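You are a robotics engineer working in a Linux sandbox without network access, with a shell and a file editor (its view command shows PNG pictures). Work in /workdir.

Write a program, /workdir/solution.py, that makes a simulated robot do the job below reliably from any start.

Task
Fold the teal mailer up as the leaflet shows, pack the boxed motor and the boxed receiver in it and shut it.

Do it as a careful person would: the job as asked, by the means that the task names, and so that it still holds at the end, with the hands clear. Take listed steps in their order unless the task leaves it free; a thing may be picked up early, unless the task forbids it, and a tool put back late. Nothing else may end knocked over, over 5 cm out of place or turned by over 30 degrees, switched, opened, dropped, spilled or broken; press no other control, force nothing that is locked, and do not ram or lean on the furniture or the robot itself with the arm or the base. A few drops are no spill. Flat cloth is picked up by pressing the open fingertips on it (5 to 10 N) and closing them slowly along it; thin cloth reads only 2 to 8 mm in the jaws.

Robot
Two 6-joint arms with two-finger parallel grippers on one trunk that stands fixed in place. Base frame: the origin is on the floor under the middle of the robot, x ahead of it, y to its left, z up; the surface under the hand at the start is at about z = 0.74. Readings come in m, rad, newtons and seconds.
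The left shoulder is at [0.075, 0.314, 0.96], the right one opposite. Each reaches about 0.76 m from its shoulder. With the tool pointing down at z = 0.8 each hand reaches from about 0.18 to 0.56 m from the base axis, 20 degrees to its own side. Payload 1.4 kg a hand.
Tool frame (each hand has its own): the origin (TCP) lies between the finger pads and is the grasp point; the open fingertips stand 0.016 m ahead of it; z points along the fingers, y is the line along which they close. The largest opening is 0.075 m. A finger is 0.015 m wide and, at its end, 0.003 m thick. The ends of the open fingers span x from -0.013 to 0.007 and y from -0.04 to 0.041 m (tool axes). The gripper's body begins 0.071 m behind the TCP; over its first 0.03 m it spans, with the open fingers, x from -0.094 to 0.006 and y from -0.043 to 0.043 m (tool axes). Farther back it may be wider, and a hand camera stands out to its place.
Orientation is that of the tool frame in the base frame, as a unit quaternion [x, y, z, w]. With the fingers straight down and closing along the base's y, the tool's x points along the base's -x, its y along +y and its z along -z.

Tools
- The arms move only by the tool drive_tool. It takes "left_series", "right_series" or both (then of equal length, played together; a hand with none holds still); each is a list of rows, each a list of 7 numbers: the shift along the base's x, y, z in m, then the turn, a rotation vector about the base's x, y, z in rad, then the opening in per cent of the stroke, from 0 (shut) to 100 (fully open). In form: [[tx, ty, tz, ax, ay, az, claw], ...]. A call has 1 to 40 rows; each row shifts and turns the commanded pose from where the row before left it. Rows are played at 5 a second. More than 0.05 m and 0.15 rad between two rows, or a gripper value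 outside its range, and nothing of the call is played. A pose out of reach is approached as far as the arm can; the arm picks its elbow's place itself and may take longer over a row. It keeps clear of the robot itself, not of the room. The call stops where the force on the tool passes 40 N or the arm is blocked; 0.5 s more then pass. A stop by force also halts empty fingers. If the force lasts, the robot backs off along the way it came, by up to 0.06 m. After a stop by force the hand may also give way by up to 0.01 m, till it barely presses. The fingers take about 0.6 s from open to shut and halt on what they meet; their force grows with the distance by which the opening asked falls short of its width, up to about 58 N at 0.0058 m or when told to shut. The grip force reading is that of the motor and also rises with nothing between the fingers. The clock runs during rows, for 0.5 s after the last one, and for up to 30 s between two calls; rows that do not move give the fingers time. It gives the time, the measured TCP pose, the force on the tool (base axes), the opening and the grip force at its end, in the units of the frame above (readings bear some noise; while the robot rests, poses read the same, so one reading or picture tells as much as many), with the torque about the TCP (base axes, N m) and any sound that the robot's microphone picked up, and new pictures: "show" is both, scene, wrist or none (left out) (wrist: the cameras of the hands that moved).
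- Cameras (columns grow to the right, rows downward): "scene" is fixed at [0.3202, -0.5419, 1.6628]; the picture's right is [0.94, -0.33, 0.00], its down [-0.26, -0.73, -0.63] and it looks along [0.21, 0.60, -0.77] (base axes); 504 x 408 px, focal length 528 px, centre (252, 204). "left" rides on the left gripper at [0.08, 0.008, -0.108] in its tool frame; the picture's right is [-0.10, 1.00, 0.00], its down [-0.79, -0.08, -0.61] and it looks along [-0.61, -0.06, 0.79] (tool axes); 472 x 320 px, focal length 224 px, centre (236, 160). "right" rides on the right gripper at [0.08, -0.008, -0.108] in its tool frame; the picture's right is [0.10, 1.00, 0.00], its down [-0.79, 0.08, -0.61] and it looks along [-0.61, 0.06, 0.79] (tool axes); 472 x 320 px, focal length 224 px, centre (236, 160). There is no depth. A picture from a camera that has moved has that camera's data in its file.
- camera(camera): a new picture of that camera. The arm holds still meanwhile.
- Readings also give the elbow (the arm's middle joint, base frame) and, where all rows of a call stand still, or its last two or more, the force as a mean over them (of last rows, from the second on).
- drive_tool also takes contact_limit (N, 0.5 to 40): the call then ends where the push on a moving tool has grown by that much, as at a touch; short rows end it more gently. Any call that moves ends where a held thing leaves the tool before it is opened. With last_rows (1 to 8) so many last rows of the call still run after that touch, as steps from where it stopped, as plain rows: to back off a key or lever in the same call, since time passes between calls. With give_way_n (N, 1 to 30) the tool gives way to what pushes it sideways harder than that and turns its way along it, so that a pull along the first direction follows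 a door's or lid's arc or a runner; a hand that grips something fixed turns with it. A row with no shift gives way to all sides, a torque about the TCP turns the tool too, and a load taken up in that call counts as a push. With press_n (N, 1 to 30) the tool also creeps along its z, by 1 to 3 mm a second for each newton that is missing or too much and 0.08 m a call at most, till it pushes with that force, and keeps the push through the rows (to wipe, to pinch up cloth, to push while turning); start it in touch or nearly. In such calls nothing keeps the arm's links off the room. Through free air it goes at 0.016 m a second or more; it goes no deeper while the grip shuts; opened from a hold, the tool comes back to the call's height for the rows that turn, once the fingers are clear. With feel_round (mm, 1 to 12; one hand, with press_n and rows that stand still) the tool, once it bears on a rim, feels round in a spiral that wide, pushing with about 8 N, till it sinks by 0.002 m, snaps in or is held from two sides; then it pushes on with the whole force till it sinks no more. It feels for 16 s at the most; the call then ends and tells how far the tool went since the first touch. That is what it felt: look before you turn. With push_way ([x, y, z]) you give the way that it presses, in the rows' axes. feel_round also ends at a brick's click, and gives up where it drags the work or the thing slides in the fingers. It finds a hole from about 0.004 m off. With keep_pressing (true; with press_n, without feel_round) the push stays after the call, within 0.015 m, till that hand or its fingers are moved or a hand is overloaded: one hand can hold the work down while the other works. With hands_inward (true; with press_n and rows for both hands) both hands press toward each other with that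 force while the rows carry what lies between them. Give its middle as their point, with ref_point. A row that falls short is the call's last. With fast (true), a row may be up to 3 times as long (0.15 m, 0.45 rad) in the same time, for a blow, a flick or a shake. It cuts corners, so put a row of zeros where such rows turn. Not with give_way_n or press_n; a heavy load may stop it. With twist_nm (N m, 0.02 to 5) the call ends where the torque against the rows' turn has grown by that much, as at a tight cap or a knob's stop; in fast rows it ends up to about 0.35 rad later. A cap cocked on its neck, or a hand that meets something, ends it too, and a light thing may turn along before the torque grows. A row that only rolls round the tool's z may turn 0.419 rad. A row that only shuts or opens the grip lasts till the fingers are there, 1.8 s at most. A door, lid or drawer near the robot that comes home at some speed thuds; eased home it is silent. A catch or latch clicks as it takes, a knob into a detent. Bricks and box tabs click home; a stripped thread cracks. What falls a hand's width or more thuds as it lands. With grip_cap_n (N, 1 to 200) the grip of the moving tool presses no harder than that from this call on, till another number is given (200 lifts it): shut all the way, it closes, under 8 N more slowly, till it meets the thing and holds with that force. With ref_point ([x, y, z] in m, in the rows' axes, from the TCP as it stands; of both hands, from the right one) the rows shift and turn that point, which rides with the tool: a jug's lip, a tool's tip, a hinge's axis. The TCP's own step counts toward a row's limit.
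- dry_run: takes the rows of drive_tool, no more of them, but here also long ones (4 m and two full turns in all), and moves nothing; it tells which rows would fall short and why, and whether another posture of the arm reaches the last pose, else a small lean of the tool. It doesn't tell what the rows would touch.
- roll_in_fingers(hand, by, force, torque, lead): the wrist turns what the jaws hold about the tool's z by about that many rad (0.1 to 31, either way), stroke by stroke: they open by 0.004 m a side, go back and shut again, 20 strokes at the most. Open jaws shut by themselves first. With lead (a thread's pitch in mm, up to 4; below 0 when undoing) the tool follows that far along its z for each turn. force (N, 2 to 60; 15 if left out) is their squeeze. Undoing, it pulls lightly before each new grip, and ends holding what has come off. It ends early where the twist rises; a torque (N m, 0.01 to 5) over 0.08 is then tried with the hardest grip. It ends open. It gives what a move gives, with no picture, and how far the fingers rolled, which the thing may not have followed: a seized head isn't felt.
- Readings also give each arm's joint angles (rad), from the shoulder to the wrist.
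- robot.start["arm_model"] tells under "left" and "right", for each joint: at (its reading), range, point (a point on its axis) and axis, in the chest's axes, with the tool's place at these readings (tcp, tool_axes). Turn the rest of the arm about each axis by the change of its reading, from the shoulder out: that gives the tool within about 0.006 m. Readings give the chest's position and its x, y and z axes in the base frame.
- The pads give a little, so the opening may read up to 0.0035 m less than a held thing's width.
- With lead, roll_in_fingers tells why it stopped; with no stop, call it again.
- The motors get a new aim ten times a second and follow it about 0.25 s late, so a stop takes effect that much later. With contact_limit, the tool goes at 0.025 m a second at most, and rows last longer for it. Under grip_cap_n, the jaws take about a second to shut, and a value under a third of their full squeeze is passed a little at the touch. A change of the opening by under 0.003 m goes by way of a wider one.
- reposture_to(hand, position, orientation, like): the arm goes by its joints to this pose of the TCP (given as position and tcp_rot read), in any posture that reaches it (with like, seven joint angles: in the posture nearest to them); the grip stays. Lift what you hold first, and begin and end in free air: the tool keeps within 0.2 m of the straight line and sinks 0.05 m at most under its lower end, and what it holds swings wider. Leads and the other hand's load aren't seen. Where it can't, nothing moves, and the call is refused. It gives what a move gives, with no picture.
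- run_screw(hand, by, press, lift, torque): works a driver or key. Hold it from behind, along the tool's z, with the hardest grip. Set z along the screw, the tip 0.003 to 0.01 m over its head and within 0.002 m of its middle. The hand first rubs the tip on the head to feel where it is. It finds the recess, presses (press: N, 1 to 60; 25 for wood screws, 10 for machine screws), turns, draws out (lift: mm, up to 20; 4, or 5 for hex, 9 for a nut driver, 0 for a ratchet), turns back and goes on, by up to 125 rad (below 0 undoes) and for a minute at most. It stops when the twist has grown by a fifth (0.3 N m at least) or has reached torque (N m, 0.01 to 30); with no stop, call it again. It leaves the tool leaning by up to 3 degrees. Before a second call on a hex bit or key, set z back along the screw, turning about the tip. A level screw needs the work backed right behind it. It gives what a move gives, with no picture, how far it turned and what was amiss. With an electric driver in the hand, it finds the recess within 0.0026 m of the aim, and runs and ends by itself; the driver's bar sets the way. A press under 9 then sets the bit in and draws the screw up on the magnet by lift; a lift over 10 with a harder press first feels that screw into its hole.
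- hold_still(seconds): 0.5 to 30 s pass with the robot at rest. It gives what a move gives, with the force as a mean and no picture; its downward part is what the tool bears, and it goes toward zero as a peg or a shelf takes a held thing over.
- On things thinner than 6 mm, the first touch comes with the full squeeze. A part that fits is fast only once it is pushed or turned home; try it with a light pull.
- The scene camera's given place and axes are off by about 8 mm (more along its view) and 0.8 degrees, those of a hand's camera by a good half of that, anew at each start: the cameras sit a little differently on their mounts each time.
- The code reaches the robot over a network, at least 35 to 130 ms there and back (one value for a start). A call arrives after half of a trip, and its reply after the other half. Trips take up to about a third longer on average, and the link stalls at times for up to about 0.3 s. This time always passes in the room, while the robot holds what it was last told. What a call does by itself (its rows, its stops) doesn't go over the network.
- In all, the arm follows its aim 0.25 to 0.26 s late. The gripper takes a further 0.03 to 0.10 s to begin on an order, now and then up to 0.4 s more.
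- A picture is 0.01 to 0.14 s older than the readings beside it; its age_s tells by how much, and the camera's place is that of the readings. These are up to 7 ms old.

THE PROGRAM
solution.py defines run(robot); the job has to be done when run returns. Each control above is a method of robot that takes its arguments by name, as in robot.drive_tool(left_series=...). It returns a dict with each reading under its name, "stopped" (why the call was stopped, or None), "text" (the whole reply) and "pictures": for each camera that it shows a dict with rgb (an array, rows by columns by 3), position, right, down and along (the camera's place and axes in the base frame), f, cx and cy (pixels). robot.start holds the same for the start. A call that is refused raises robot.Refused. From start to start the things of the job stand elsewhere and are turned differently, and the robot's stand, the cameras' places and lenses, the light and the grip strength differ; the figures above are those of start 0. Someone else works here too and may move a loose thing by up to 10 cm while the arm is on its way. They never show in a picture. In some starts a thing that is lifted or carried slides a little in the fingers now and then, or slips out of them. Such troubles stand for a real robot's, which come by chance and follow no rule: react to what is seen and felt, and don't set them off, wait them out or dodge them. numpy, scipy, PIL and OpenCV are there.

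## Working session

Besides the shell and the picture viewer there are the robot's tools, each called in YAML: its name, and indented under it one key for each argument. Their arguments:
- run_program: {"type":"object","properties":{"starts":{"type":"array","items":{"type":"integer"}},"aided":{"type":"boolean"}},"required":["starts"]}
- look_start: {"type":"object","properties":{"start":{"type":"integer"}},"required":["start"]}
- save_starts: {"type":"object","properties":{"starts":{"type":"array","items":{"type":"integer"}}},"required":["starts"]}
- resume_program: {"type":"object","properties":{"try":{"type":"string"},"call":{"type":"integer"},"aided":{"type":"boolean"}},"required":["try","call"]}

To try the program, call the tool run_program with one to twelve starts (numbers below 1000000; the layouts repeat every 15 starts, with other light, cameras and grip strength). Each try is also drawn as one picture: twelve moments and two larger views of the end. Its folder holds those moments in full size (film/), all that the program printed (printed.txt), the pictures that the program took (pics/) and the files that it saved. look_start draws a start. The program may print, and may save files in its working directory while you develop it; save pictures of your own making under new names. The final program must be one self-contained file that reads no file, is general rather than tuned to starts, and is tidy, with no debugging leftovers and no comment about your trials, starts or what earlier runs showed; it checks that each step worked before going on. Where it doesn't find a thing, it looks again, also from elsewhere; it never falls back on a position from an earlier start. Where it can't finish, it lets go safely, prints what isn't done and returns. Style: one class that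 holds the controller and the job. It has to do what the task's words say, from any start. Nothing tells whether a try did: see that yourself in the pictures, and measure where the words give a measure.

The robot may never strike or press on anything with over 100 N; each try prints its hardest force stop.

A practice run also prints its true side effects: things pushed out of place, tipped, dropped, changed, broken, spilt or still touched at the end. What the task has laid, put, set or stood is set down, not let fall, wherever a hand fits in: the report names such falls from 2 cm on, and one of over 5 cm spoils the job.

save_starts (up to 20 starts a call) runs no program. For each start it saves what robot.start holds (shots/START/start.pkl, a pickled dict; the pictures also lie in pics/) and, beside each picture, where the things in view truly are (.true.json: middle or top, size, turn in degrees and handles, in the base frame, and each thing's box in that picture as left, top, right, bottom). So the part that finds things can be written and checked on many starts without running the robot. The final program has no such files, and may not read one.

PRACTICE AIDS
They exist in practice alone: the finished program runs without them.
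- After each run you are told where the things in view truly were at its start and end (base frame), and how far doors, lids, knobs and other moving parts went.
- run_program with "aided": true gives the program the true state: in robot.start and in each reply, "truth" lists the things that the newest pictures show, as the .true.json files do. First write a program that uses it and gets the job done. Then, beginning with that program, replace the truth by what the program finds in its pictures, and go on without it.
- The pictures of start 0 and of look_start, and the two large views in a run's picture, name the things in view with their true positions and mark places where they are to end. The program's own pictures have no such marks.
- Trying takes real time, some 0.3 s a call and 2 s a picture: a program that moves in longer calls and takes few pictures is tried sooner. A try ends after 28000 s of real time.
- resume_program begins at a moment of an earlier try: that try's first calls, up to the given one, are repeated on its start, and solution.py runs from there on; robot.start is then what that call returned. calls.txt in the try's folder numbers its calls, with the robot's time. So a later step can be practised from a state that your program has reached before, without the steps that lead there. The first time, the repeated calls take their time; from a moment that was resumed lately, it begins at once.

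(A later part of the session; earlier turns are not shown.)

run_program:
  starts: [90,91,93,95,96,98,100,101,103,104]
  aided: true

```text
start 90: the program ran to its end; ended at 1139 s after 548 calls; force stops 0; side effects: none; picture: runs/116_start90/film.png
truly, at the start (base frame, m): teal mailer middle [0.445, 0.081, 0.741], turned -65.0 degrees; boxed motor middle [0.509, 0.268, 0.75], turned 137.0 degrees; teal mailer inside top [0.449, 0.082, 0.743], turned -65.0 degrees; boxed receiver middle [0.626, -0.143, 0.748], turned 17.0 degrees; guard post middle [0.44, -0.46, 0.784], turned -90.0 degrees; guard post middle [0.44, -0.505, 0.784], turned -90.0 degrees; guard post middle [0.44, -0.415, 0.784], turned -90.0 degrees; red thumb nut middle [0.366, -0.455, 0.747], turned -90.0 degrees; brass spacer block middle [0.366, -0.535, 0.746], turned -87.0 degrees; red thumb nut middle [0.366, -0.403, 0.747], turned -90.0 degrees; teal mailer left inner wall middle [0.372, 0.239, 0.742], turned to -0.0 degrees (shut 90.0, open 0.0); teal mailer left wall top middle [0.385, 0.211, 0.742], turned to -0.0 degrees (shut 90.0, open 0.0); teal mailer left front ear middle [0.339, 0.141, 0.742], turned to 0.0 degrees (shut 90.0, open 0.0); teal mailer left outer wall middle [0.398, 0.182, 0.742], turned to 0.0 degrees (shut 90.0, open 0.0); load cell middle [0.366, -0.696, 0.753], turned -90.0 degrees; guard ring middle [0.584, -0.467, 0.748], turned 0.0 degrees
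truly, at the end (base frame, m): teal mailer right wall top middle [0.425, -0.076, 0.799], turned to 83.6 degrees (shut 90.0, open 0.0); teal mailer right outer wall middle [0.426, -0.079, 0.77], turned to 89.5 degrees (shut 90.0, open 0.0); teal mailer right back ear middle [0.455, -0.064, 0.772], turned to 89.2 degrees (shut 90.0, open 0.0); teal mailer right inner wall middle [0.423, -0.072, 0.772], turned to 95.6 degrees (shut 90.0, open 0.0); teal mailer left back ear middle [0.396, 0.086, 0.772], turned to 89.2 degrees (shut 90.0, open 0.0); teal mailer left wall top middle [0.366, 0.074, 0.799], turned to 83.9 degrees (shut 90.0, open 0.0); teal mailer left lid wing middle [0.386, 0.071, 0.775], turned to 93.7 degrees (shut 90.0, open 0.0); teal mailer left outer wall middle [0.365, 0.077, 0.77], turned to 89.5 degrees (shut 90.0, open 0.0); teal mailer left inner wall middle [0.367, 0.07, 0.772], turned to 95.4 degrees (shut 90.0, open 0.0); teal mailer lid middle [0.41, 0.005, 0.795], turned to 107.0 degrees (shut 90.0, open 0.0); teal mailer back wall middle [0.444, 0.018, 0.769], turned to 75.2 degrees (shut 90.0, open 0.0); teal mailer tuck flap middle [0.364, -0.014, 0.769], turned to 70.6 degrees (shut 90.0, open 0.0); teal mailer front wall middle [0.355, -0.017, 0.77], turned to 91.3 degrees (shut 90.0, open 0.0); guard post middle [0.44, -0.415, 0.784], turned -90.0 degrees; red thumb nut middle [0.366, -0.403, 0.747], turned -90.0 degrees; red thumb nut middle [0.366, -0.455, 0.747], turned -90.0 degrees
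truly, parts that move: teal mailer left inner wall turns from 90 (shut) to 0 (open) degrees: -0 at the start, -0 to 113.5 on the way, 95.4 at the end; teal mailer left wall top turns from 90 (shut) to 0 (open) degrees: -0 at the start, -0 to 87.7 on the way, 83.9 at the end; teal mailer left front ear turns from 90 (shut) to 0 (open) degrees: 0 at the start, -6.9 to 157.8 on the way, 89.3 at the end; teal mailer left outer wall turns from 90 (shut) to 0 (open) degrees: 0 at the start, 0 to 91.9 on the way, 89.5 at the end; teal mailer front wall turns from 90 (shut) to 0 (open) degrees: -0 at the start, -0 to 138.1 on the way, 91.3 at the end; teal mailer left back ear turns from 90 (shut) to 0 (open) degrees: 0 at the start, 0 to 148.3 on the way, 89.2 at the end; teal mailer right front ear turns from 90 (shut) to 0 (open) degrees: -0 at the start, -6.9 to 156.9 on the way, 89.3 at the end; teal mailer back wall turns from 90 (shut) to 0 (open) degrees: -0 at the start, -0 to 98.8 on the way, 75.2 at the end
The mailer is folded, packed and shut.

start 91: the program ran to its end; ended at 1021 s after 506 calls; force stops 0; side effects: none; picture: runs/116_start91/film.png
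truly, at the start (base frame, m): teal mailer middle [0.394, -0.004, 0.741], turned -110.0 degrees; boxed motor middle [0.531, 0.111, 0.75], turned 156.0 degrees; teal mailer inside top [0.398, -0.006, 0.743], turned -110.0 degrees; boxed receiver middle [0.397, -0.266, 0.748], turned -132.0 degrees; teal mailer right inner wall middle [0.335, -0.169, 0.741], turned to -0.0 degrees (shut 90.0, open 0.0); teal mailer right wall top middle [0.346, -0.14, 0.741], turned to -0.0 degrees (shut 90.0, open 0.0); teal mailer left front ear middle [0.36, 0.113, 0.741], turned to -0.0 degrees (shut 90.0, open 0.0); teal mailer right outer wall middle [0.356, -0.11, 0.741], turned to -0.0 degrees (shut 90.0, open 0.0); teal mailer right front ear middle [0.294, -0.074, 0.741], turned to -0.0 degrees (shut 90.0, open 0.0); teal mailer front wall middle [0.326, 0.02, 0.741], turned to 0.0 degrees (shut 90.0, open 0.0); teal mailer left outer wall middle [0.432, 0.101, 0.741], turned to -0.0 degrees (shut 90.0, open 0.0); teal mailer left wall top middle [0.443, 0.131, 0.741], turned to -0.0 degrees (shut 90.0, open 0.0); teal mailer right back ear middle [0.428, -0.122, 0.741], turned to 0.0 degrees (shut 90.0, open 0.0); teal mailer left inner wall middle [0.453, 0.16, 0.741], turned to -0.0 degrees (shut 90.0, open 0.0); teal mailer left back ear middle [0.495, 0.065, 0.741], turned to 0.0 degrees (shut 90.0, open 0.0); teal mailer right lid wing middle [0.498, -0.14, 0.741], turned to 0.0 degrees (shut 90.0, open 0.0)
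truly, at the end (base frame, m): teal mailer right wall top middle [0.422, -0.08, 0.799], turned to 87.6 degrees (shut 90.0, open 0.0); teal mailer left wall top middle [0.406, 0.08, 0.799], turned to 87.8 degrees (shut 90.0, open 0.0); teal mailer right outer wall middle [0.422, -0.083, 0.77], turned to 89.5 degrees (shut 90.0, open 0.0); teal mailer right lid wing middle [0.425, -0.072, 0.776], turned to 88.9 degrees (shut 90.0, open 0.0); teal mailer right inner wall middle [0.422, -0.076, 0.771], turned to 91.6 degrees (shut 90.0, open 0.0); teal mailer left lid wing middle [0.41, 0.072, 0.776], turned to 88.9 degrees (shut 90.0, open 0.0); teal mailer left outer wall middle [0.405, 0.083, 0.77], turned to 89.5 degrees (shut 90.0, open 0.0); teal mailer left inner wall middle [0.406, 0.076, 0.771], turned to 91.4 degrees (shut 90.0, open 0.0); teal mailer lid middle [0.416, 0.0, 0.796], turned to 93.5 degrees (shut 90.0, open 0.0); teal mailer back wall middle [0.458, 0.004, 0.77], turned to 89.2 degrees (shut 90.0, open 0.0); teal mailer front wall middle [0.37, -0.004, 0.77], turned to 91.3 degrees (shut 90.0, open 0.0); yellow push-on propeller middle [0.448, 0.408, 0.748], turned -39.0 degrees; leaflet middle [0.758, -0.018, 0.873], turned -99.0 degrees; pink drone battery middle [0.32, 0.42, 0.753], turned -93.0 degrees; guard post middle [0.39, -0.515, 0.784], turned -90.0 degrees; red thumb nut middle [0.316, -0.503, 0.747], turned -90.0 degrees
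truly, parts that move: teal mailer right inner wall turns from 90 (shut) to 0 (open) degrees: -0 at the start, -0 to 111.4 on the way, 91.6 at the end; teal mailer right wall top turns from 90 (shut) to 0 (open) degrees: -0 at the start, -0 to 91.2 on the way, 87.6 at the end; teal mailer left front ear turns from 90 (shut) to 0 (open) degrees: -0 at the start, -4.3 to 156.2 on the way, 89.3 at the end; teal mailer right outer wall turns from 90 (shut) to 0 (open) degrees: -0 at the start, -0.1 to 90.5 on the way, 89.5 at the end; teal mailer right front ear turns from 90 (shut) to 0 (open) degrees: -0 at the start, -4.3 to 156.1 on the way, 89.4 at the end; teal mailer front wall turns from 90 (shut) to 0 (open) degrees: 0 at the start, -0.1 to 136.8 on the way, 91.3 at the end; teal mailer left outer wall turns from 90 (shut) to 0 (open) degrees: -0 at the start, -0 to 91.9 on the way, 89.5 at the end; teal mailer left wall top turns from 90 (shut) to 0 (open) degrees: -0 at the start, -0 to 89 on the way, 87.8 at the end
The mailer is folded, packed and shut.

start 93: the program ran to its end; ended at 1006 s after 516 calls; force stops 0; side effects: none; picture: runs/116_start93/film.png
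truly, at the start (base frame, m): teal mailer middle [0.452, -0.034, 0.741], turned -96.0 degrees; boxed motor middle [0.39, 0.242, 0.75], turned 45.0 degrees; teal mailer inside top [0.456, -0.034, 0.743], turned -96.0 degrees; boxed receiver middle [0.404, -0.3, 0.748], turned 23.0 degrees; teal mailer left front ear middle [0.39, 0.072, 0.741], turned to -0.0 degrees (shut 90.0, open 0.0); teal mailer right front ear middle [0.371, -0.125, 0.741], turned to -0.0 degrees (shut 90.0, open 0.0); teal mailer right inner wall middle [0.434, -0.208, 0.741], turned to -0.0 degrees (shut 90.0, open 0.0); teal mailer right wall top middle [0.437, -0.177, 0.741], turned to -0.0 degrees (shut 90.0, open 0.0); teal mailer right outer wall middle [0.441, -0.145, 0.741], turned to -0.0 degrees (shut 90.0, open 0.0); teal mailer front wall middle [0.379, -0.026, 0.741], turned to 0.0 degrees (shut 90.0, open 0.0); teal mailer left outer wall middle [0.462, 0.078, 0.741], turned to -0.0 degrees (shut 90.0, open 0.0); teal mailer left wall top middle [0.466, 0.11, 0.741], turned to -0.0 degrees (shut 90.0, open 0.0); teal mailer left inner wall middle [0.469, 0.14, 0.741], turned to -0.0 degrees (shut 90.0, open 0.0); teal mailer right back ear middle [0.513, -0.139, 0.741], turned to 0.0 degrees (shut 90.0, open 0.0); teal mailer left back ear middle [0.532, 0.058, 0.741], turned to 0.0 degrees (shut 90.0, open 0.0); teal mailer back wall middle [0.524, -0.041, 0.741], turned to -0.0 degrees (shut 90.0, open 0.0)
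truly, at the end (base frame, m): teal mailer right wall top middle [0.423, -0.081, 0.799], turned to 86.7 degrees (shut 90.0, open 0.0); teal mailer left wall top middle [0.398, 0.078, 0.799], turned to 87.2 degrees (shut 90.0, open 0.0); teal mailer right lid wing middle [0.425, -0.071, 0.778], turned to 92.7 degrees (shut 90.0, open 0.0); teal mailer right outer wall middle [0.424, -0.084, 0.77], turned to 89.5 degrees (shut 90.0, open 0.0); teal mailer right inner wall middle [0.423, -0.077, 0.771], turned to 92.6 degrees (shut 90.0, open 0.0); teal mailer left lid wing middle [0.402, 0.069, 0.778], turned to 92.8 degrees (shut 90.0, open 0.0); teal mailer left outer wall middle [0.397, 0.081, 0.77], turned to 89.5 degrees (shut 90.0, open 0.0); teal mailer left inner wall middle [0.398, 0.074, 0.771], turned to 92.1 degrees (shut 90.0, open 0.0); teal mailer lid middle [0.413, -0.001, 0.798], turned to 91.6 degrees (shut 90.0, open 0.0); teal mailer back wall middle [0.455, 0.006, 0.77], turned to 89.1 degrees (shut 90.0, open 0.0); teal mailer tuck flap middle [0.37, -0.008, 0.772], turned to 88.0 degrees (shut 90.0, open 0.0); teal mailer front wall middle [0.367, -0.008, 0.77], turned to 91.3 degrees (shut 90.0, open 0.0); leaflet middle [0.787, -0.122, 0.873], turned -95.0 degrees; pink drone battery middle [0.37, 0.42, 0.753], turned -93.0 degrees; stubby aerial middle [0.368, 0.51, 0.761], turned -90.0 degrees; red thumb nut middle [0.366, -0.503, 0.747], turned -90.0 degrees
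truly, parts that move: teal mailer left front ear turns from 90 (shut) to 0 (open) degrees: -0 at the start, -4.5 to 158.6 on the way, 89.4 at the end; teal mailer right front ear turns from 90 (shut) to 0 (open) degrees: -0 at the start, -4.5 to 156 on the way, 89.3 at the end; teal mailer right inner wall turns from 90 (shut) to 0 (open) degrees: -0 at the start, -0 to 111.7 on the way, 92.6 at the end; teal mailer right wall top turns from 90 (shut) to 0 (open) degrees: -0 at the start, -0 to 90.6 on the way, 86.7 at the end; teal mailer right outer wall turns from 90 (shut) to 0 (open) degrees: -0 at the start, -0.1 to 90.4 on the way, 89.5 at the end; teal mailer front wall turns from 90 (shut) to 0 (open) degrees: 0 at the start, 0 to 136.9 on the way, 91.3 at the end; teal mailer left outer wall turns from 90 (shut) to 0 (open) degrees: -0 at the start, -0 to 91.7 on the way, 89.5 at the end; teal mailer left wall top turns from 90 (shut) to 0 (open) degrees: -0 at the start, -0 to 89.4 on the way, 87.2 at the end
The mailer is folded, packed and shut.

start 95: the program ran to its end; ended at 962 s after 492 calls; force stops 0; side effects: none; picture: runs/116_start95/film.png
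truly, at the start (base frame, m): teal mailer middle [0.387, 0.044, 0.741], turned -79.0 degrees; boxed motor middle [0.518, 0.308, 0.75], turned -123.0 degrees; teal mailer inside top [0.391, 0.045, 0.743], turned -79.0 degrees; boxed receiver middle [0.304, -0.157, 0.748], turned 91.0 degrees; teal mailer right front ear middle [0.336, -0.067, 0.741], turned to -0.0 degrees (shut 90.0, open 0.0); teal mailer right wall top middle [0.414, -0.097, 0.741], turned to -0.0 degrees (shut 90.0, open 0.0); teal mailer right outer wall middle [0.408, -0.066, 0.741], turned to -0.0 degrees (shut 90.0, open 0.0); teal mailer right inner wall middle [0.42, -0.128, 0.741], turned to -0.0 degrees (shut 90.0, open 0.0); pink drone battery middle [0.32, 0.57, 0.753], turned -93.0 degrees; teal mailer front wall middle [0.316, 0.03, 0.741], turned to 0.0 degrees (shut 90.0, open 0.0); teal mailer right back ear middle [0.476, -0.04, 0.741], turned to 0.0 degrees (shut 90.0, open 0.0); stubby aerial middle [0.318, 0.66, 0.761], turned -90.0 degrees; teal mailer back wall middle [0.459, 0.058, 0.741], turned to -0.0 degrees (shut 90.0, open 0.0); teal mailer left front ear middle [0.298, 0.128, 0.741], turned to -0.0 degrees (shut 90.0, open 0.0); yellow push-on propeller middle [0.448, 0.558, 0.748], turned -39.0 degrees; purple thumb nut middle [0.318, 0.713, 0.748], turned -90.0 degrees
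truly, at the end (base frame, m): teal mailer right wall top middle [0.392, -0.069, 0.799], turned to 85.9 degrees (shut 90.0, open 0.0); teal mailer left wall top middle [0.377, 0.09, 0.799], turned to 86.1 degrees (shut 90.0, open 0.0); teal mailer right outer wall middle [0.392, -0.073, 0.77], turned to 89.5 degrees (shut 90.0, open 0.0); teal mailer right lid wing middle [0.395, -0.059, 0.776], turned to 94.2 degrees (shut 90.0, open 0.0); teal mailer right inner wall middle [0.391, -0.066, 0.771], turned to 93.3 degrees (shut 90.0, open 0.0); teal mailer left lid wing middle [0.382, 0.083, 0.776], turned to 88.9 degrees (shut 90.0, open 0.0); teal mailer left outer wall middle [0.377, 0.094, 0.77], turned to 89.5 degrees (shut 90.0, open 0.0); teal mailer left inner wall middle [0.378, 0.087, 0.771], turned to 93.1 degrees (shut 90.0, open 0.0); teal mailer lid middle [0.387, 0.011, 0.797], turned to 93.4 degrees (shut 90.0, open 0.0); teal mailer back wall middle [0.429, 0.015, 0.77], turned to 89.2 degrees (shut 90.0, open 0.0); teal mailer front wall middle [0.341, 0.007, 0.77], turned to 91.3 degrees (shut 90.0, open 0.0); guard post middle [0.39, -0.365, 0.784], turned -90.0 degrees; red thumb nut middle [0.316, -0.353, 0.747], turned -90.0 degrees; leaflet middle [0.753, 0.196, 0.873], turned -73.0 degrees; red thumb nut middle [0.316, -0.405, 0.747], turned -90.0 degrees; brass spacer block middle [0.316, -0.485, 0.746], turned -87.0 degrees
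truly, parts that move: teal mailer right front ear turns from 90 (shut) to 0 (open) degrees: -0 at the start, -6.5 to 161.5 on the way, 89.4 at the end; teal mailer right wall top turns from 90 (shut) to 0 (open) degrees: -0 at the start, -0 to 91.3 on the way, 85.9 at the end; teal mailer right outer wall turns from 90 (shut) to 0 (open) degrees: -0 at the start, -0.1 to 90.4 on the way, 89.5 at the end; teal mailer right inner wall turns from 90 (shut) to 0 (open) degrees: -0 at the start, -0 to 113.2 on the way, 93.3 at the end; teal mailer front wall turns from 90 (shut) to 0 (open) degrees: 0 at the start, 0 to 137.9 on the way, 91.3 at the end; teal mailer right back ear turns from 90 (shut) to 0 (open) degrees: 0 at the start, 0 to 143.2 on the way, 89.3 at the end; teal mailer back wall turns from 90 (shut) to 0 (open) degrees: -0 at the start, -0 to 99 on the way, 89.2 at the end; teal mailer left front ear turns from 90 (shut) to 0 (open) degrees: -0 at the start, -6.5 to 153.3 on the way, 89.4 at the end
The mailer is folded, packed and shut.

start 96: the program ran to its end; ended at 953 s after 472 calls; force stops 0; side effects: none; picture: runs/116_start96/film.png
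truly, at the start (base frame, m): teal mailer middle [0.404, -0.028, 0.741], turned -74.0 degrees; boxed motor middle [0.315, 0.216, 0.75], turned -140.0 degrees; teal mailer inside top [0.408, -0.026, 0.743], turned -74.0 degrees; boxed receiver middle [0.361, -0.377, 0.748], turned -51.0 degrees; teal mailer left wall top middle [0.364, 0.111, 0.741], turned to -0.0 degrees (shut 90.0, open 0.0); teal mailer left outer wall middle [0.373, 0.08, 0.741], turned to -0.0 degrees (shut 90.0, open 0.0); teal mailer left inner wall middle [0.355, 0.14, 0.741], turned to -0.0 degrees (shut 90.0, open 0.0); teal mailer left front ear middle [0.308, 0.047, 0.741], turned to -0.0 degrees (shut 90.0, open 0.0); teal mailer left back ear middle [0.445, 0.087, 0.741], turned to 0.0 degrees (shut 90.0, open 0.0); teal mailer front wall middle [0.334, -0.048, 0.741], turned to 0.0 degrees (shut 90.0, open 0.0); teal mailer right front ear middle [0.363, -0.143, 0.741], turned to -0.0 degrees (shut 90.0, open 0.0); teal mailer back wall middle [0.475, -0.007, 0.741], turned to -0.0 degrees (shut 90.0, open 0.0); teal mailer left lid wing middle [0.517, 0.101, 0.741], turned to 0.0 degrees (shut 90.0, open 0.0); teal mailer right outer wall middle [0.436, -0.135, 0.741], turned to -0.0 degrees (shut 90.0, open 0.0); teal mailer right wall top middle [0.444, -0.166, 0.741], turned to -0.0 degrees (shut 90.0, open 0.0); teal mailer right inner wall middle [0.453, -0.195, 0.741], turned to -0.0 degrees (shut 90.0, open 0.0)
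truly, at the end (base frame, m): teal mailer right wall top middle [0.394, -0.093, 0.799], turned to 86.6 degrees (shut 90.0, open 0.0); teal mailer left wall top middle [0.386, 0.067, 0.799], turned to 86.6 degrees (shut 90.0, open 0.0); teal mailer right lid wing middle [0.397, -0.084, 0.777], turned to 91.2 degrees (shut 90.0, open 0.0); teal mailer right outer wall middle [0.395, -0.097, 0.77], turned to 89.5 degrees (shut 90.0, open 0.0); teal mailer right inner wall middle [0.394, -0.089, 0.771], turned to 92.7 degrees (shut 90.0, open 0.0); teal mailer left lid wing middle [0.39, 0.059, 0.777], turned to 88.9 degrees (shut 90.0, open 0.0); teal mailer left outer wall middle [0.386, 0.07, 0.77], turned to 89.5 degrees (shut 90.0, open 0.0); teal mailer left inner wall middle [0.386, 0.063, 0.771], turned to 92.7 degrees (shut 90.0, open 0.0); teal mailer lid middle [0.392, -0.013, 0.797], turned to 92.3 degrees (shut 90.0, open 0.0); teal mailer back wall middle [0.435, -0.011, 0.77], turned to 89.1 degrees (shut 90.0, open 0.0); teal mailer front wall middle [0.346, -0.015, 0.77], turned to 91.3 degrees (shut 90.0, open 0.0); leaflet middle [0.742, 0.063, 0.873], turned -89.0 degrees; guard post middle [0.34, -0.465, 0.784], turned -90.0 degrees; yellow push-on propeller middle [0.524, 0.462, 0.748], turned -8.0 degrees; yellow push-on propeller middle [0.398, 0.458, 0.748], turned -39.0 degrees; red thumb nut middle [0.266, -0.453, 0.747], turned -90.0 degrees
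truly, parts that move: teal mailer left wall top turns from 90 (shut) to 0 (open) degrees: -0 at the start, -0 to 89.4 on the way, 86.6 at the end; teal mailer left outer wall turns from 90 (shut) to 0 (open) degrees: -0 at the start, -0 to 91.4 on the way, 89.5 at the end; teal mailer left inner wall turns from 90 (shut) to 0 (open) degrees: -0 at the start, -0 to 109.2 on the way, 92.7 at the end; teal mailer left front ear turns from 90 (shut) to 0 (open) degrees: -0 at the start, -6.4 to 157.3 on the way, 89.3 at the end; teal mailer left back ear turns from 90 (shut) to 0 (open) degrees: 0 at the start, 0 to 144.1 on the way, 89.3 at the end; teal mailer front wall turns from 90 (shut) to 0 (open) degrees: 0 at the start, 0 to 137.9 on the way, 91.3 at the end; teal mailer right front ear turns from 90 (shut) to 0 (open) degrees: -0 at the start, -6.4 to 157.9 on the way, 89.4 at the end; teal mailer back wall turns from 90 (shut) to 0 (open) degrees: -0 at the start, -0 to 98.9 on the way, 89.1 at the end
The mailer is folded, packed and shut.

start 98: the program ran to its end; ended at 1120 s after 608 calls; force stops 0; side effects: none; picture: runs/116_start98/film.png
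truly, at the start (base frame, m): teal mailer middle [0.392, 0.039, 0.741], turned 8.0 degrees; boxed motor middle [0.281, 0.302, 0.75], turned -62.0 degrees; teal mailer inside top [0.392, 0.043, 0.743], turned 8.0 degrees; boxed receiver middle [0.402, -0.234, 0.748], turned -151.0 degrees; teal mailer left front ear middle [0.304, -0.045, 0.741], turned to -0.0 degrees (shut 90.0, open 0.0); teal mailer front wall middle [0.402, -0.033, 0.741], turned to 0.0 degrees (shut 90.0, open 0.0); teal mailer left outer wall middle [0.281, 0.023, 0.741], turned to -0.0 degrees (shut 90.0, open 0.0); teal mailer tuck flap middle [0.363, 0.249, 0.741], turned to -0.0 degrees (shut 90.0, open 0.0); teal mailer lid middle [0.372, 0.182, 0.741], turned to -0.0 degrees (shut 90.0, open 0.0); teal mailer left wall top middle [0.25, 0.019, 0.741], turned to -0.0 degrees (shut 90.0, open 0.0); teal mailer left lid wing middle [0.281, 0.169, 0.741], turned to 0.0 degrees (shut 90.0, open 0.0); teal mailer left inner wall middle [0.219, 0.015, 0.741], turned to -0.0 degrees (shut 90.0, open 0.0); teal mailer back wall middle [0.382, 0.112, 0.741], turned to -0.0 degrees (shut 90.0, open 0.0); teal mailer left back ear middle [0.284, 0.096, 0.741], turned to 0.0 degrees (shut 90.0, open 0.0); teal mailer right lid wing middle [0.464, 0.195, 0.741], turned to 0.0 degrees (shut 90.0, open 0.0); teal mailer right front ear middle [0.5, -0.018, 0.741], turned to -0.0 degrees (shut 90.0, open 0.0)
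truly, at the end (base frame, m): teal mailer right wall top middle [0.401, -0.093, 0.799], turned to 86.2 degrees (shut 90.0, open 0.0); teal mailer left wall top middle [0.394, 0.067, 0.799], turned to 87.6 degrees (shut 90.0, open 0.0); teal mailer right lid wing middle [0.403, -0.085, 0.779], turned to 88.8 degrees (shut 90.0, open 0.0); teal mailer right outer wall middle [0.401, -0.096, 0.77], turned to 89.5 degrees (shut 90.0, open 0.0); teal mailer right inner wall middle [0.401, -0.089, 0.771], turned to 93.0 degrees (shut 90.0, open 0.0); teal mailer left lid wing middle [0.397, 0.058, 0.779], turned to 92.3 degrees (shut 90.0, open 0.0); teal mailer left outer wall middle [0.394, 0.071, 0.77], turned to 89.5 degrees (shut 90.0, open 0.0); teal mailer left inner wall middle [0.394, 0.063, 0.771], turned to 91.6 degrees (shut 90.0, open 0.0); teal mailer lid middle [0.4, -0.013, 0.799], turned to 89.7 degrees (shut 90.0, open 0.0); teal mailer back wall middle [0.443, -0.011, 0.77], turned to 89.0 degrees (shut 90.0, open 0.0); teal mailer tuck flap middle [0.357, -0.015, 0.775], turned to 89.9 degrees (shut 90.0, open 0.0); teal mailer front wall middle [0.354, -0.015, 0.77], turned to 91.3 degrees (shut 90.0, open 0.0); guard post middle [0.34, -0.415, 0.784], turned -90.0 degrees; leaflet middle [0.746, -0.054, 0.873], turned -85.0 degrees; guard ring middle [0.484, -0.467, 0.748], turned 0.0 degrees; guard post middle [0.34, -0.46, 0.784], turned -90.0 degrees
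truly, parts that move: teal mailer left front ear turns from 90 (shut) to 0 (open) degrees: -0 at the start, -6.6 to 158.9 on the way, 89.3 at the end; teal mailer front wall turns from 90 (shut) to 0 (open) degrees: 0 at the start, 0 to 137.9 on the way, 91.3 at the end; teal mailer left outer wall turns from 90 (shut) to 0 (open) degrees: -0 at the start, -0 to 91.6 on the way, 89.5 at the end; teal mailer tuck flap turns from 90 (shut) to 0 (open) degrees: -0 at the start, -3.3 to 106.3 on the way, 89.9 at the end; teal mailer lid turns from 90 (shut) to 0 (open) degrees: -0 at the start, -41.6 to 103.7 on the way, 89.7 at the end; teal mailer left wall top turns from 90 (shut) to 0 (open) degrees: -0 at the start, -0 to 90.7 on the way, 87.6 at the end; teal mailer left lid wing turns from 90 (shut) to 0 (open) degrees: 0 at the start, 0 to 154.6 on the way, 92.3 at the end; teal mailer left inner wall turns from 90 (shut) to 0 (open) degrees: -0 at the start, -0 to 111.2 on the way, 91.6 at the end
The mailer is folded, packed and shut.

start 100: the program ran to its end; ended at 993 s after 515 calls; force stops 0; side effects: none; picture: runs/116_start100/film.png
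truly, at the start (base frame, m): teal mailer middle [0.391, 0.067, 0.741], turned -76.0 degrees; boxed motor middle [0.548, 0.307, 0.75], turned 119.0 degrees; teal mailer inside top [0.395, 0.068, 0.743], turned -76.0 degrees; boxed receiver middle [0.587, -0.097, 0.748], turned 71.0 degrees; stubby aerial middle [0.368, 0.61, 0.761], turned -90.0 degrees; red thumb nut middle [0.366, -0.403, 0.747], turned -90.0 degrees; pink drone battery middle [0.37, 0.52, 0.753], turned -93.0 degrees; red thumb nut middle [0.366, -0.455, 0.747], turned -90.0 degrees; guard post middle [0.44, -0.415, 0.784], turned -90.0 degrees; guard post middle [0.44, -0.46, 0.784], turned -90.0 degrees; purple thumb nut middle [0.368, 0.663, 0.748], turned -90.0 degrees; guard post middle [0.44, -0.505, 0.784], turned -90.0 degrees; brass spacer block middle [0.366, -0.535, 0.746], turned -87.0 degrees; yellow push-on propeller middle [0.498, 0.508, 0.748], turned -39.0 degrees; red push-on propeller middle [0.498, 0.633, 0.748], turned -70.0 degrees; top plate middle [0.368, 0.825, 0.746], turned -88.0 degrees
truly, at the end (base frame, m): teal mailer right wall top middle [0.405, -0.083, 0.799], turned to 87.6 degrees (shut 90.0, open 0.0); teal mailer left wall top middle [0.385, 0.076, 0.799], turned to 87.9 degrees (shut 90.0, open 0.0); teal mailer right outer wall middle [0.406, -0.086, 0.77], turned to 89.5 degrees (shut 90.0, open 0.0); teal mailer right lid wing middle [0.408, -0.075, 0.776], turned to 89.7 degrees (shut 90.0, open 0.0); teal mailer right inner wall middle [0.405, -0.079, 0.771], turned to 91.7 degrees (shut 90.0, open 0.0); teal mailer left lid wing middle [0.39, 0.068, 0.776], turned to 90.1 degrees (shut 90.0, open 0.0); teal mailer left outer wall middle [0.385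, 0.079, 0.77], turned to 89.5 degrees (shut 90.0, open 0.0); teal mailer left inner wall middle [0.385, 0.072, 0.771], turned to 91.4 degrees (shut 90.0, open 0.0); teal mailer lid middle [0.398, -0.003, 0.796], turned to 93.4 degrees (shut 90.0, open 0.0); teal mailer back wall middle [0.44, 0.002, 0.77], turned to 89.2 degrees (shut 90.0, open 0.0); teal mailer tuck flap middle [0.355, -0.009, 0.77], turned to 86.0 degrees (shut 90.0, open 0.0); teal mailer front wall middle [0.352, -0.009, 0.77], turned to 91.3 degrees (shut 90.0, open 0.0); guard post middle [0.44, -0.415, 0.784], turned -90.0 degrees; red thumb nut middle [0.366, -0.403, 0.747], turned -90.0 degrees; guard post middle [0.44, -0.46, 0.784], turned -90.0 degrees; leaflet middle [0.774, -0.061, 0.873], turned -101.0 degrees
truly, parts that move: teal mailer left front ear turns from 90 (shut) to 0 (open) degrees: -0 at the start, -5.8 to 155.7 on the way, 89.4 at the end; teal mailer left wall top turns from 90 (shut) to 0 (open) degrees: -0 at the start, -0 to 89.6 on the way, 87.9 at the end; teal mailer left inner wall turns from 90 (shut) to 0 (open) degrees: -0 at the start, -0 to 111.3 on the way, 91.4 at the end; teal mailer left outer wall turns from 90 (shut) to 0 (open) degrees: -0 at the start, -0 to 91 on the way, 89.5 at the end; teal mailer left back ear turns from 90 (shut) to 0 (open) degrees: 0 at the start, 0 to 144 on the way, 89.3 at the end; teal mailer front wall turns from 90 (shut) to 0 (open) degrees: 0 at the start, 0 to 137.6 on the way, 91.3 at the end; teal mailer right front ear turns from 90 (shut) to 0 (open) degrees: -0 at the start, -5.8 to 157.9 on the way, 89.4 at the end; teal mailer right inner wall turns from 90 (shut) to 0 (open) degrees: -0 at the start, -0 to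 111.4 on the way, 91.7 at the end
The lid does not go in: injected.
The mailer is folded, packed and shut.

start 101: the program ran to its end; ended at 967 s after 497 calls; force stops 0; side effects: none; picture: runs/116_start101/film.png
truly, at the start (base frame, m): teal mailer middle [0.485, -0.05, 0.741], turned -88.0 degrees; boxed motor middle [0.521, 0.229, 0.75], turned -107.0 degrees; teal mailer inside top [0.489, -0.05, 0.743], turned -88.0 degrees; boxed receiver middle [0.601, -0.247, 0.748], turned -136.0 degrees; red thumb nut middle [0.416, -0.555, 0.747], turned -90.0 degrees; red thumb nut middle [0.416, -0.503, 0.747], turned -90.0 degrees; brass spacer block middle [0.416, -0.635, 0.746], turned -87.0 degrees; guard post middle [0.49, -0.56, 0.784], turned -90.0 degrees; guard post middle [0.49, -0.515, 0.784], turned -90.0 degrees; guard post middle [0.49, -0.605, 0.784], turned -90.0 degrees; stubby aerial middle [0.418, 0.51, 0.761], turned -90.0 degrees; pink drone battery middle [0.42, 0.42, 0.753], turned -93.0 degrees; purple thumb nut middle [0.418, 0.563, 0.748], turned -90.0 degrees; load cell middle [0.416, -0.796, 0.753], turned -90.0 degrees; yellow push-on propeller middle [0.548, 0.408, 0.748], turned -39.0 degrees; red push-on propeller middle [0.548, 0.533, 0.748], turned -70.0 degrees
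truly, at the end (base frame, m): teal mailer right wall top middle [0.4, -0.096, 0.799], turned to 87.8 degrees (shut 90.0, open 0.0); teal mailer left wall top middle [0.387, 0.064, 0.799], turned to 88.0 degrees (shut 90.0, open 0.0); teal mailer right outer wall middle [0.4, -0.099, 0.77], turned to 89.5 degrees (shut 90.0, open 0.0); teal mailer right lid wing middle [0.403, -0.087, 0.776], turned to 88.9 degrees (shut 90.0, open 0.0); teal mailer right inner wall middle [0.399, -0.092, 0.771], turned to 91.5 degrees (shut 90.0, open 0.0); teal mailer left lid wing middle [0.392, 0.056, 0.776], turned to 90.3 degrees (shut 90.0, open 0.0); teal mailer left outer wall middle [0.387, 0.068, 0.77], turned to 89.5 degrees (shut 90.0, open 0.0); teal mailer left inner wall middle [0.388, 0.061, 0.771], turned to 91.2 degrees (shut 90.0, open 0.0); teal mailer lid middle [0.396, -0.015, 0.796], turned to 93.4 degrees (shut 90.0, open 0.0); teal mailer back wall middle [0.438, -0.012, 0.77], turned to 89.2 degrees (shut 90.0, open 0.0); teal mailer front wall middle [0.35, -0.019, 0.77], turned to 91.3 degrees (shut 90.0, open 0.0); pink drone battery middle [0.42, 0.42, 0.753], turned -93.0 degrees; yellow push-on propeller middle [0.548, 0.408, 0.748], turned -39.0 degrees; red thumb nut middle [0.416, -0.503, 0.747], turned -90.0 degrees; yellow push-on propeller middle [0.674, 0.412, 0.748], turned -8.0 degrees; stubby aerial middle [0.418, 0.51, 0.761], turned -90.0 degrees
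truly, parts that move: teal mailer right front ear turns from 90 (shut) to 0 (open) degrees: -0 at the start, -5.4 to 157.9 on the way, 89.4 at the end; teal mailer front wall turns from 90 (shut) to 0 (open) degrees: 0 at the start, 0 to 137.4 on the way, 91.3 at the end; teal mailer right wall top turns from 90 (shut) to 0 (open) degrees: -0 at the start, -0 to 90.7 on the way, 87.8 at the end; teal mailer left front ear turns from 90 (shut) to 0 (open) degrees: -0 at the start, -5.4 to 155.5 on the way, 89.4 at the end; teal mailer right outer wall turns from 90 (shut) to 0 (open) degrees: -0 at the start, -0.1 to 90.4 on the way, 89.5 at the end; teal mailer right inner wall turns from 90 (shut) to 0 (open) degrees: -0 at the start, -0 to 111.3 on the way, 91.5 at the end; teal mailer left inner wall turns from 90 (shut) to 0 (open) degrees: -0 at the start, -0 to 108.8 on the way, 91.2 at the end; teal mailer left wall top turns from 90 (shut) to 0 (open) degrees: -0 at the start, -0 to 89.8 on the way, 88 at the end
The mailer is folded, packed and shut.

start 103: the program ran to its end; ended at 1189 s after 641 calls; force stops 0; side effects: none; picture: runs/116_start103/film.png
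truly, at the start (base frame, m): teal mailer middle [0.468, -0.016, 0.741], turned 103.0 degrees; boxed motor middle [0.307, 0.187, 0.75], turned -104.0 degrees; teal mailer inside top [0.464, -0.017, 0.743], turned 103.0 degrees; boxed receiver middle [0.389, -0.21, 0.748], turned -70.0 degrees; teal mailer left lid wing middle [0.348, -0.138, 0.741], turned to 0.0 degrees (shut 90.0, open 0.0); teal mailer left back ear middle [0.421, -0.128, 0.741], turned to 0.0 degrees (shut 90.0, open 0.0); teal mailer right inner wall middle [0.429, 0.154, 0.741], turned to -0.0 degrees (shut 90.0, open 0.0); teal mailer right wall top middle [0.436, 0.124, 0.741], turned to -0.0 degrees (shut 90.0, open 0.0); teal mailer right back ear middle [0.376, 0.065, 0.741], turned to 0.0 degrees (shut 90.0, open 0.0); teal mailer right outer wall middle [0.443, 0.093, 0.741], turned to -0.0 degrees (shut 90.0, open 0.0); teal mailer lid middle [0.327, -0.048, 0.741], turned to -0.0 degrees (shut 90.0, open 0.0); teal mailer right lid wing middle [0.307, 0.042, 0.741], turned to 0.0 degrees (shut 90.0, open 0.0); teal mailer left outer wall middle [0.493, -0.125, 0.741], turned to -0.0 degrees (shut 90.0, open 0.0); teal mailer back wall middle [0.397, -0.032, 0.741], turned to -0.0 degrees (shut 90.0, open 0.0); teal mailer left wall top middle [0.5, -0.156, 0.741], turned to -0.0 degrees (shut 90.0, open 0.0); teal mailer tuck flap middle [0.261, -0.063, 0.741], turned to -0.0 degrees (shut 90.0, open 0.0)
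truly, at the end (base frame, m): teal mailer right wall top middle [0.376, -0.07, 0.799], turned to 86.9 degrees (shut 90.0, open 0.0); teal mailer left wall top middle [0.351, 0.088, 0.799], turned to 86.7 degrees (shut 90.0, open 0.0); teal mailer left lid wing middle [0.356, 0.08, 0.776], turned to 92.7 degrees (shut 90.0, open 0.0); teal mailer left outer wall middle [0.35, 0.092, 0.77], turned to 89.5 degrees (shut 90.0, open 0.0); teal mailer right outer wall middle [0.376, -0.073, 0.77], turned to 89.5 degrees (shut 90.0, open 0.0); teal mailer right lid wing middle [0.378, -0.062, 0.776], turned to 88.9 degrees (shut 90.0, open 0.0); teal mailer left inner wall middle [0.351, 0.085, 0.771], turned to 92.6 degrees (shut 90.0, open 0.0); teal mailer right inner wall middle [0.375, -0.066, 0.771], turned to 92.3 degrees (shut 90.0, open 0.0); teal mailer lid middle [0.365, 0.01, 0.796], turned to 93.5 degrees (shut 90.0, open 0.0); teal mailer back wall middle [0.407, 0.016, 0.77], turned to 89.2 degrees (shut 90.0, open 0.0); teal mailer front wall middle [0.32, 0.002, 0.77], turned to 91.3 degrees (shut 90.0, open 0.0); yellow push-on propeller middle [0.398, 0.408, 0.748], turned -39.0 degrees; yellow push-on propeller middle [0.524, 0.412, 0.748], turned -8.0 degrees; leaflet middle [0.713, -0.031, 0.873], turned -96.0 degrees; pink drone battery middle [0.27, 0.42, 0.753], turned -93.0 degrees; stubby aerial middle [0.268, 0.51, 0.761], turned -90.0 degrees
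truly, parts that move: teal mailer left lid wing turns from 90 (shut) to 0 (open) degrees: 0 at the start, 0 to 159.8 on the way, 92.7 at the end; teal mailer left back ear turns from 90 (shut) to 0 (open) degrees: 0 at the start, 0 to 153.9 on the way, 89.3 at the end; teal mailer right inner wall turns from 90 (shut) to 0 (open) degrees: -0 at the start, -0 to 107.3 on the way, 92.3 at the end; teal mailer right wall top turns from 90 (shut) to 0 (open) degrees: -0 at the start, -0 to 92 on the way, 86.9 at the end; teal mailer right back ear turns from 90 (shut) to 0 (open) degrees: 0 at the start, 0 to 140 on the way, 89.2 at the end; teal mailer right outer wall turns from 90 (shut) to 0 (open) degrees: -0 at the start, -0 to 90.5 on the way, 89.5 at the end; teal mailer lid turns from 90 (shut) to 0 (open) degrees: -0 at the start, -39.7 to 103.5 on the way, 93.5 at the end; teal mailer right lid wing turns from 90 (shut) to 0 (open) degrees: 0 at the start, 0 to 147.7 on the way, 88.9 at the end
The lid does not go in: injected.
The mailer is folded, packed and shut.

start 104: the program ran to its end; ended at 1017 s after 500 calls; force stops 0; side effects: none; picture: runs/116_start104/film.png
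truly, at the start (base frame, m): teal mailer middle [0.452, -0.05, 0.741], turned -70.0 degrees; boxed motor middle [0.419, 0.248, 0.75], turned 100.0 degrees; teal mailer inside top [0.456, -0.049, 0.743], turned -70.0 degrees; boxed receiver middle [0.444, -0.355, 0.748], turned 108.0 degrees; teal mailer left front ear middle [0.351, 0.018, 0.741], turned to -0.0 degrees (shut 90.0, open 0.0); teal mailer left inner wall middle [0.391, 0.114, 0.741], turned to -0.0 degrees (shut 90.0, open 0.0); teal mailer left wall top middle [0.402, 0.085, 0.741], turned to -0.0 degrees (shut 90.0, open 0.0); red thumb nut middle [0.366, -0.503, 0.747], turned -90.0 degrees; teal mailer left outer wall middle [0.413, 0.055, 0.741], turned to -0.0 degrees (shut 90.0, open 0.0); red thumb nut middle [0.366, -0.555, 0.747], turned -90.0 degrees; guard post middle [0.44, -0.515, 0.784], turned -90.0 degrees; teal mailer front wall middle [0.384, -0.075, 0.741], turned to 0.0 degrees (shut 90.0, open 0.0); guard post middle [0.44, -0.56, 0.784], turned -90.0 degrees; brass spacer block middle [0.366, -0.635, 0.746], turned -87.0 degrees; teal mailer left back ear middle [0.485, 0.068, 0.741], turned to 0.0 degrees (shut 90.0, open 0.0); teal mailer back wall middle [0.521, -0.024, 0.741], turned to -0.0 degrees (shut 90.0, open 0.0)
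truly, at the end (base frame, m): teal mailer right wall top middle [0.401, -0.08, 0.799], turned to 86.7 degrees (shut 90.0, open 0.0); teal mailer left wall top middle [0.378, 0.079, 0.799], turned to 86.7 degrees (shut 90.0, open 0.0); teal mailer right lid wing middle [0.403, -0.071, 0.777], turned to 91.8 degrees (shut 90.0, open 0.0); teal mailer right outer wall middle [0.401, -0.084, 0.77], turned to 89.5 degrees (shut 90.0, open 0.0); teal mailer right inner wall middle [0.4, -0.077, 0.771], turned to 92.5 degrees (shut 90.0, open 0.0); teal mailer left lid wing middle [0.383, 0.071, 0.777], turned to 90.2 degrees (shut 90.0, open 0.0); teal mailer left outer wall middle [0.378, 0.082, 0.77], turned to 89.5 degrees (shut 90.0, open 0.0); teal mailer left inner wall middle [0.379, 0.075, 0.771], turned to 92.5 degrees (shut 90.0, open 0.0); teal mailer lid middle [0.392, -0.001, 0.798], turned to 92.1 degrees (shut 90.0, open 0.0); teal mailer back wall middle [0.434, 0.005, 0.77], turned to 89.1 degrees (shut 90.0, open 0.0); teal mailer front wall middle [0.346, -0.007, 0.77], turned to 91.3 degrees (shut 90.0, open 0.0); yellow push-on propeller middle [0.498, 0.408, 0.748], turned -39.0 degrees; pink drone battery middle [0.37, 0.42, 0.753], turned -93.0 degrees; yellow push-on propeller middle [0.624, 0.412, 0.748], turned -8.0 degrees; guard post middle [0.44, -0.515, 0.784], turned -90.0 degrees; stubby aerial middle [0.368, 0.51, 0.761], turned -90.0 degrees
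truly, parts that move: teal mailer left front ear turns from 90 (shut) to 0 (open) degrees: -0 at the start, -6.7 to 152.7 on the way, 89.4 at the end; teal mailer left inner wall turns from 90 (shut) to 0 (open) degrees: -0 at the start, -0 to 111.9 on the way, 92.5 at the end; teal mailer left wall top turns from 90 (shut) to 0 (open) degrees: -0 at the start, -0 to 89.3 on the way, 86.7 at the end; teal mailer left outer wall turns from 90 (shut) to 0 (open) degrees: -0 at the start, -0 to 91.3 on the way, 89.5 at the end; teal mailer front wall turns from 90 (shut) to 0 (open) degrees: 0 at the start, 0 to 138 on the way, 91.3 at the end; teal mailer left back ear turns from 90 (shut) to 0 (open) degrees: 0 at the start, 0 to 147.7 on the way, 89.3 at the end; teal mailer back wall turns from 90 (shut) to 0 (open) degrees: -0 at the start, -0 to 98.8 on the way, 89.1 at the end; teal mailer right front ear turns from 90 (shut) to 0 (open) degrees: -0 at the start, -6.7 to 160.6 on the way, 89.4 at the end
The mailer is folded, packed and shut.
```

```bash
cd /workdir; awk '/MARK s7/{f=1} f' runs/116_start90/log.txt | sed -E 's/ [RL](fe|be|o|i)=[^ ]*//g' | cut -c1-230; grep -h "TROUBLE\|FAILED" runs/116_start*/log.txt | cut -c1-150
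```

```text
464 MARK s7 t=925
467 LOOK [1] 0.93/160 [415.5  12.9] -81.3 d [-2.2  1.9] front=79 back=78(78) lid=6(3) tuck=58(61) Rw=91(90) Rt=90~3(84) Lw=94(94) Lt=90(85)
468 LEAN [1] 3.74
469 LEAN [1] 2.25
471   steer 1 [ 1.6 -0.1  2. ] [0. 0. 0.] [0.417, 0.011, 0.741] -80.0 back=78.5 lid=20.1 tuck=83.0 Rw=90.4 Rt=83.8 Lw=93.8 Lt=84.7
473   steer 1 [1.3 2.6 0.6] [ 1.1 -0.1  1.4] [0.417, 0.011, 0.741] -80.0 back=78.5 lid=25.8 tuck=96.3 Rw=90.4 Rt=83.8 Lw=93.8 Lt=84.7
475   steer 1 [-0.5  1.1  0.8] [2.1 1.7 1.8] [0.417, 0.011, 0.741] -80.0 back=78.6 lid=25.7 tuck=99.0 Rw=90.4 Rt=83.8 Lw=93.8 Lt=84.7
477   steer 1 [-1.  -2.1 -2.7] [1.7 2.5 2.4] [0.417, 0.011, 0.741] -80.0 front=79.2 back=78.6 lid=42.3 tuck=101.9 Rw=90.4 Rt=83.8 Lw=93.8 Lt=84.7
479   steer 1 [-1.   1.4  2.2] [0. 0. 0.] [0.417, 0.011, 0.741] -80.0 front=79.2 back=78.7 lid=57.7 tuck=100.7 Rw=90.4 Rt=83.8 Lw=93.8 Lt=84.7
479   steer -1 [1.3 3.9 4. ] [0. 0. 0.] 
481   steer 1 [-0.9  0.5 -0.3] [-0.7  1.   1.5] [0.418, 0.011, 0.741] -80.0 front=79.3 back=78.7 lid=66.1 tuck=97.1 Rw=90.4 Rt=83.8 Lw=93.8 Lt=84.7
481   steer -1 [1.3 3.1 2.1] [0.9 2.8 2.8] 
483   steer 1 [-0.3 -2.2 -1.4] [-1.3  1.3  1.3] [0.422, 0.012, 0.741] -79.0 front=79.3 back=78.7 lid=73.8 tuck=95.4 Rw=90.4 Rt=83.8 Lw=93.7 Lt=84.7
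483   steer -1 [-0.7 -1.3 -2.4] [1.8 4.9 4.2] 
485   steer 1 [ 0.7 -4.4 -2.8] [-1.5 -0.2  0.4] [0.424, 0.012, 0.741] -79.0 front=79.3 back=78.7 lid=79.6 tuck=95.3 Rw=90.4 Rt=83.8 Lw=93.7 Lt=84.7
485   steer -1 [-0.8 -2.8 -1.8] [1.3 4.  2.6] 
487   steer 1 [-0.1 -6.7  1.2] [0. 0. 0.] [0.424, 0.012, 0.741] -79.0 front=79.3 back=78.7 lid=84.2 tuck=81.1 Rw=90.4 Rt=83.8 Lw=93.7 Lt=84.7
489   steer 1 [-6.9  8.3 14. ] [-0.  -4.7  0. ] [0.41, 0.005, 0.741] -78.0 front=79.2 back=78.7 lid=104.4 tuck=73.1 Rw=90.4 Rt=83.7 Lw=93.7 Lt=84.7
491   steer 1 [-5.4  6.2  9.6] [-4.9  1.1  0. ] [0.41, 0.005, 0.741] -78.0 front=79.2 back=78.7 lid=104.4 tuck=73.1 Rw=90.4 Rt=83.7 Lw=93.7 Lt=84.7
493   steer 1 [-5.7  4.2  5. ] [-4.3  4.8  0. ] [0.41, 0.005, 0.741] -78.0 front=79.2 back=78.6 lid=104.6 tuck=72.9 Rw=90.4 Rt=83.7 Lw=93.7 Lt=84.7
495   steer 1 [-4.7  4.2  1.4] [-4.2  5.7  0. ] [0.41, 0.005, 0.741] -78.0 front=79.2 back=78.3 lid=104.9 tuck=72.5 Rw=90.4 Rt=83.7 Lw=93.7 Lt=84.7
498 let go [0.413, 0.008, 0.741] -77.0 front=79.3 back=76.5 lid=95.8 tuck=76.5 Rw=90.3 Rt=83.7 Lw=93.7 Lt=84.0
503 LOOK [1, -1] 0.79/271 [411.7   5.9] -77.9 d [-3.7 -7. ] front=79 back=77(76) lid=103~5(96) tuck=80~8 Rw=91(90) Rt=90~3(84) Lw=94(94) Lt=90~3(84)
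503 TRY tuck the lid in 0 margin 21.2
503 MARK s8 t=977
507 squeezed [0.412, 0.007, 0.745] -76.0 front=89.5 back=76.6 lid=94.8 tuck=81.7 Rw=90.3 Rt=83.7 Lw=93.7 Lt=84.0
513 LOOK [1, -1] 0.90/205 [406.4   3.2] -75.4 d [-5.3 -2.8] front=91(91) back=78(77) lid=95(94) tuck=79~6(83) Rw=91(90) Rt=90~3(84) Lw=94(94) Lt=90~3(84)
513 TRY square the walls 0 margin -7.0
517 squeezed [0.406, 0.004, 0.745] -73.0 front=91.3 back=76.6 lid=94.3 tuck=82.8 Rw=90.3 Rt=83.7 Lw=93.7 Lt=84.0
523 LOOK [1, -1] 0.82/253 [400.3  -0.6] -72.2 d [-6.2 -3.7] front=92(91) back=78(77) lid=95(94) tuck=87~7(83) Rw=91(90) Rt=90~3(84) Lw=94(94) Lt=90~3(84)
523 TRY square the walls 1 margin -7.0
527 squeezed [0.4, 0.002, 0.745] -70.0 front=91.3 back=76.6 lid=94.0 tuck=83.1 Rw=90.3 Rt=83.6 Lw=93.7 Lt=83.9
533 LOOK [1, -1] 0.91/283 [393.   -3.4] -69.0 d [-7.3 -2.8] front=92(91) back=78(77) lid=94(94) tuck=86~8(83) Rw=91(90) Rt=90~3(84) Lw=94(94) Lt=91~3(84)
533 TRY square the walls 2 margin -6.8
536 lid pressed [  0.2 -12.9  55. ] [0.4, 0.002, 0.745] -70.0 front=91.3 back=76.3 lid=106.8 tuck=70.8 Rw=90.3 Rt=83.6 Lw=93.7 Lt=83.9
542 LOOK [1, -1] 0.80/272 [392.6  -3.2] -68.9 d [-0.4  0.1] front=91(91) back=77(75) lid=101~3(107) tuck=70~6(71) Rw=91 Rt=90~3(84) Lw=94(94) Lt=91~3(84)
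542 TRY press the lid home 0 margin 2.7
542 MARK s9 t=1105
545 END [0.4, 0.002, 0.745] -70.0 front=91.3 back=75.2 lid=107.0 tuck=70.6 Rt=83.6 Lw=93.7 Lt=83.9
548 END+30 [0.4, 0.002, 0.745] -70.0 front=91.3 back=75.2 lid=107.0 tuck=70.6 Rt=83.6 Lw=93.7 Lt=83.9
453 TROUBLE lid injected
579 TROUBLE lid injected
```

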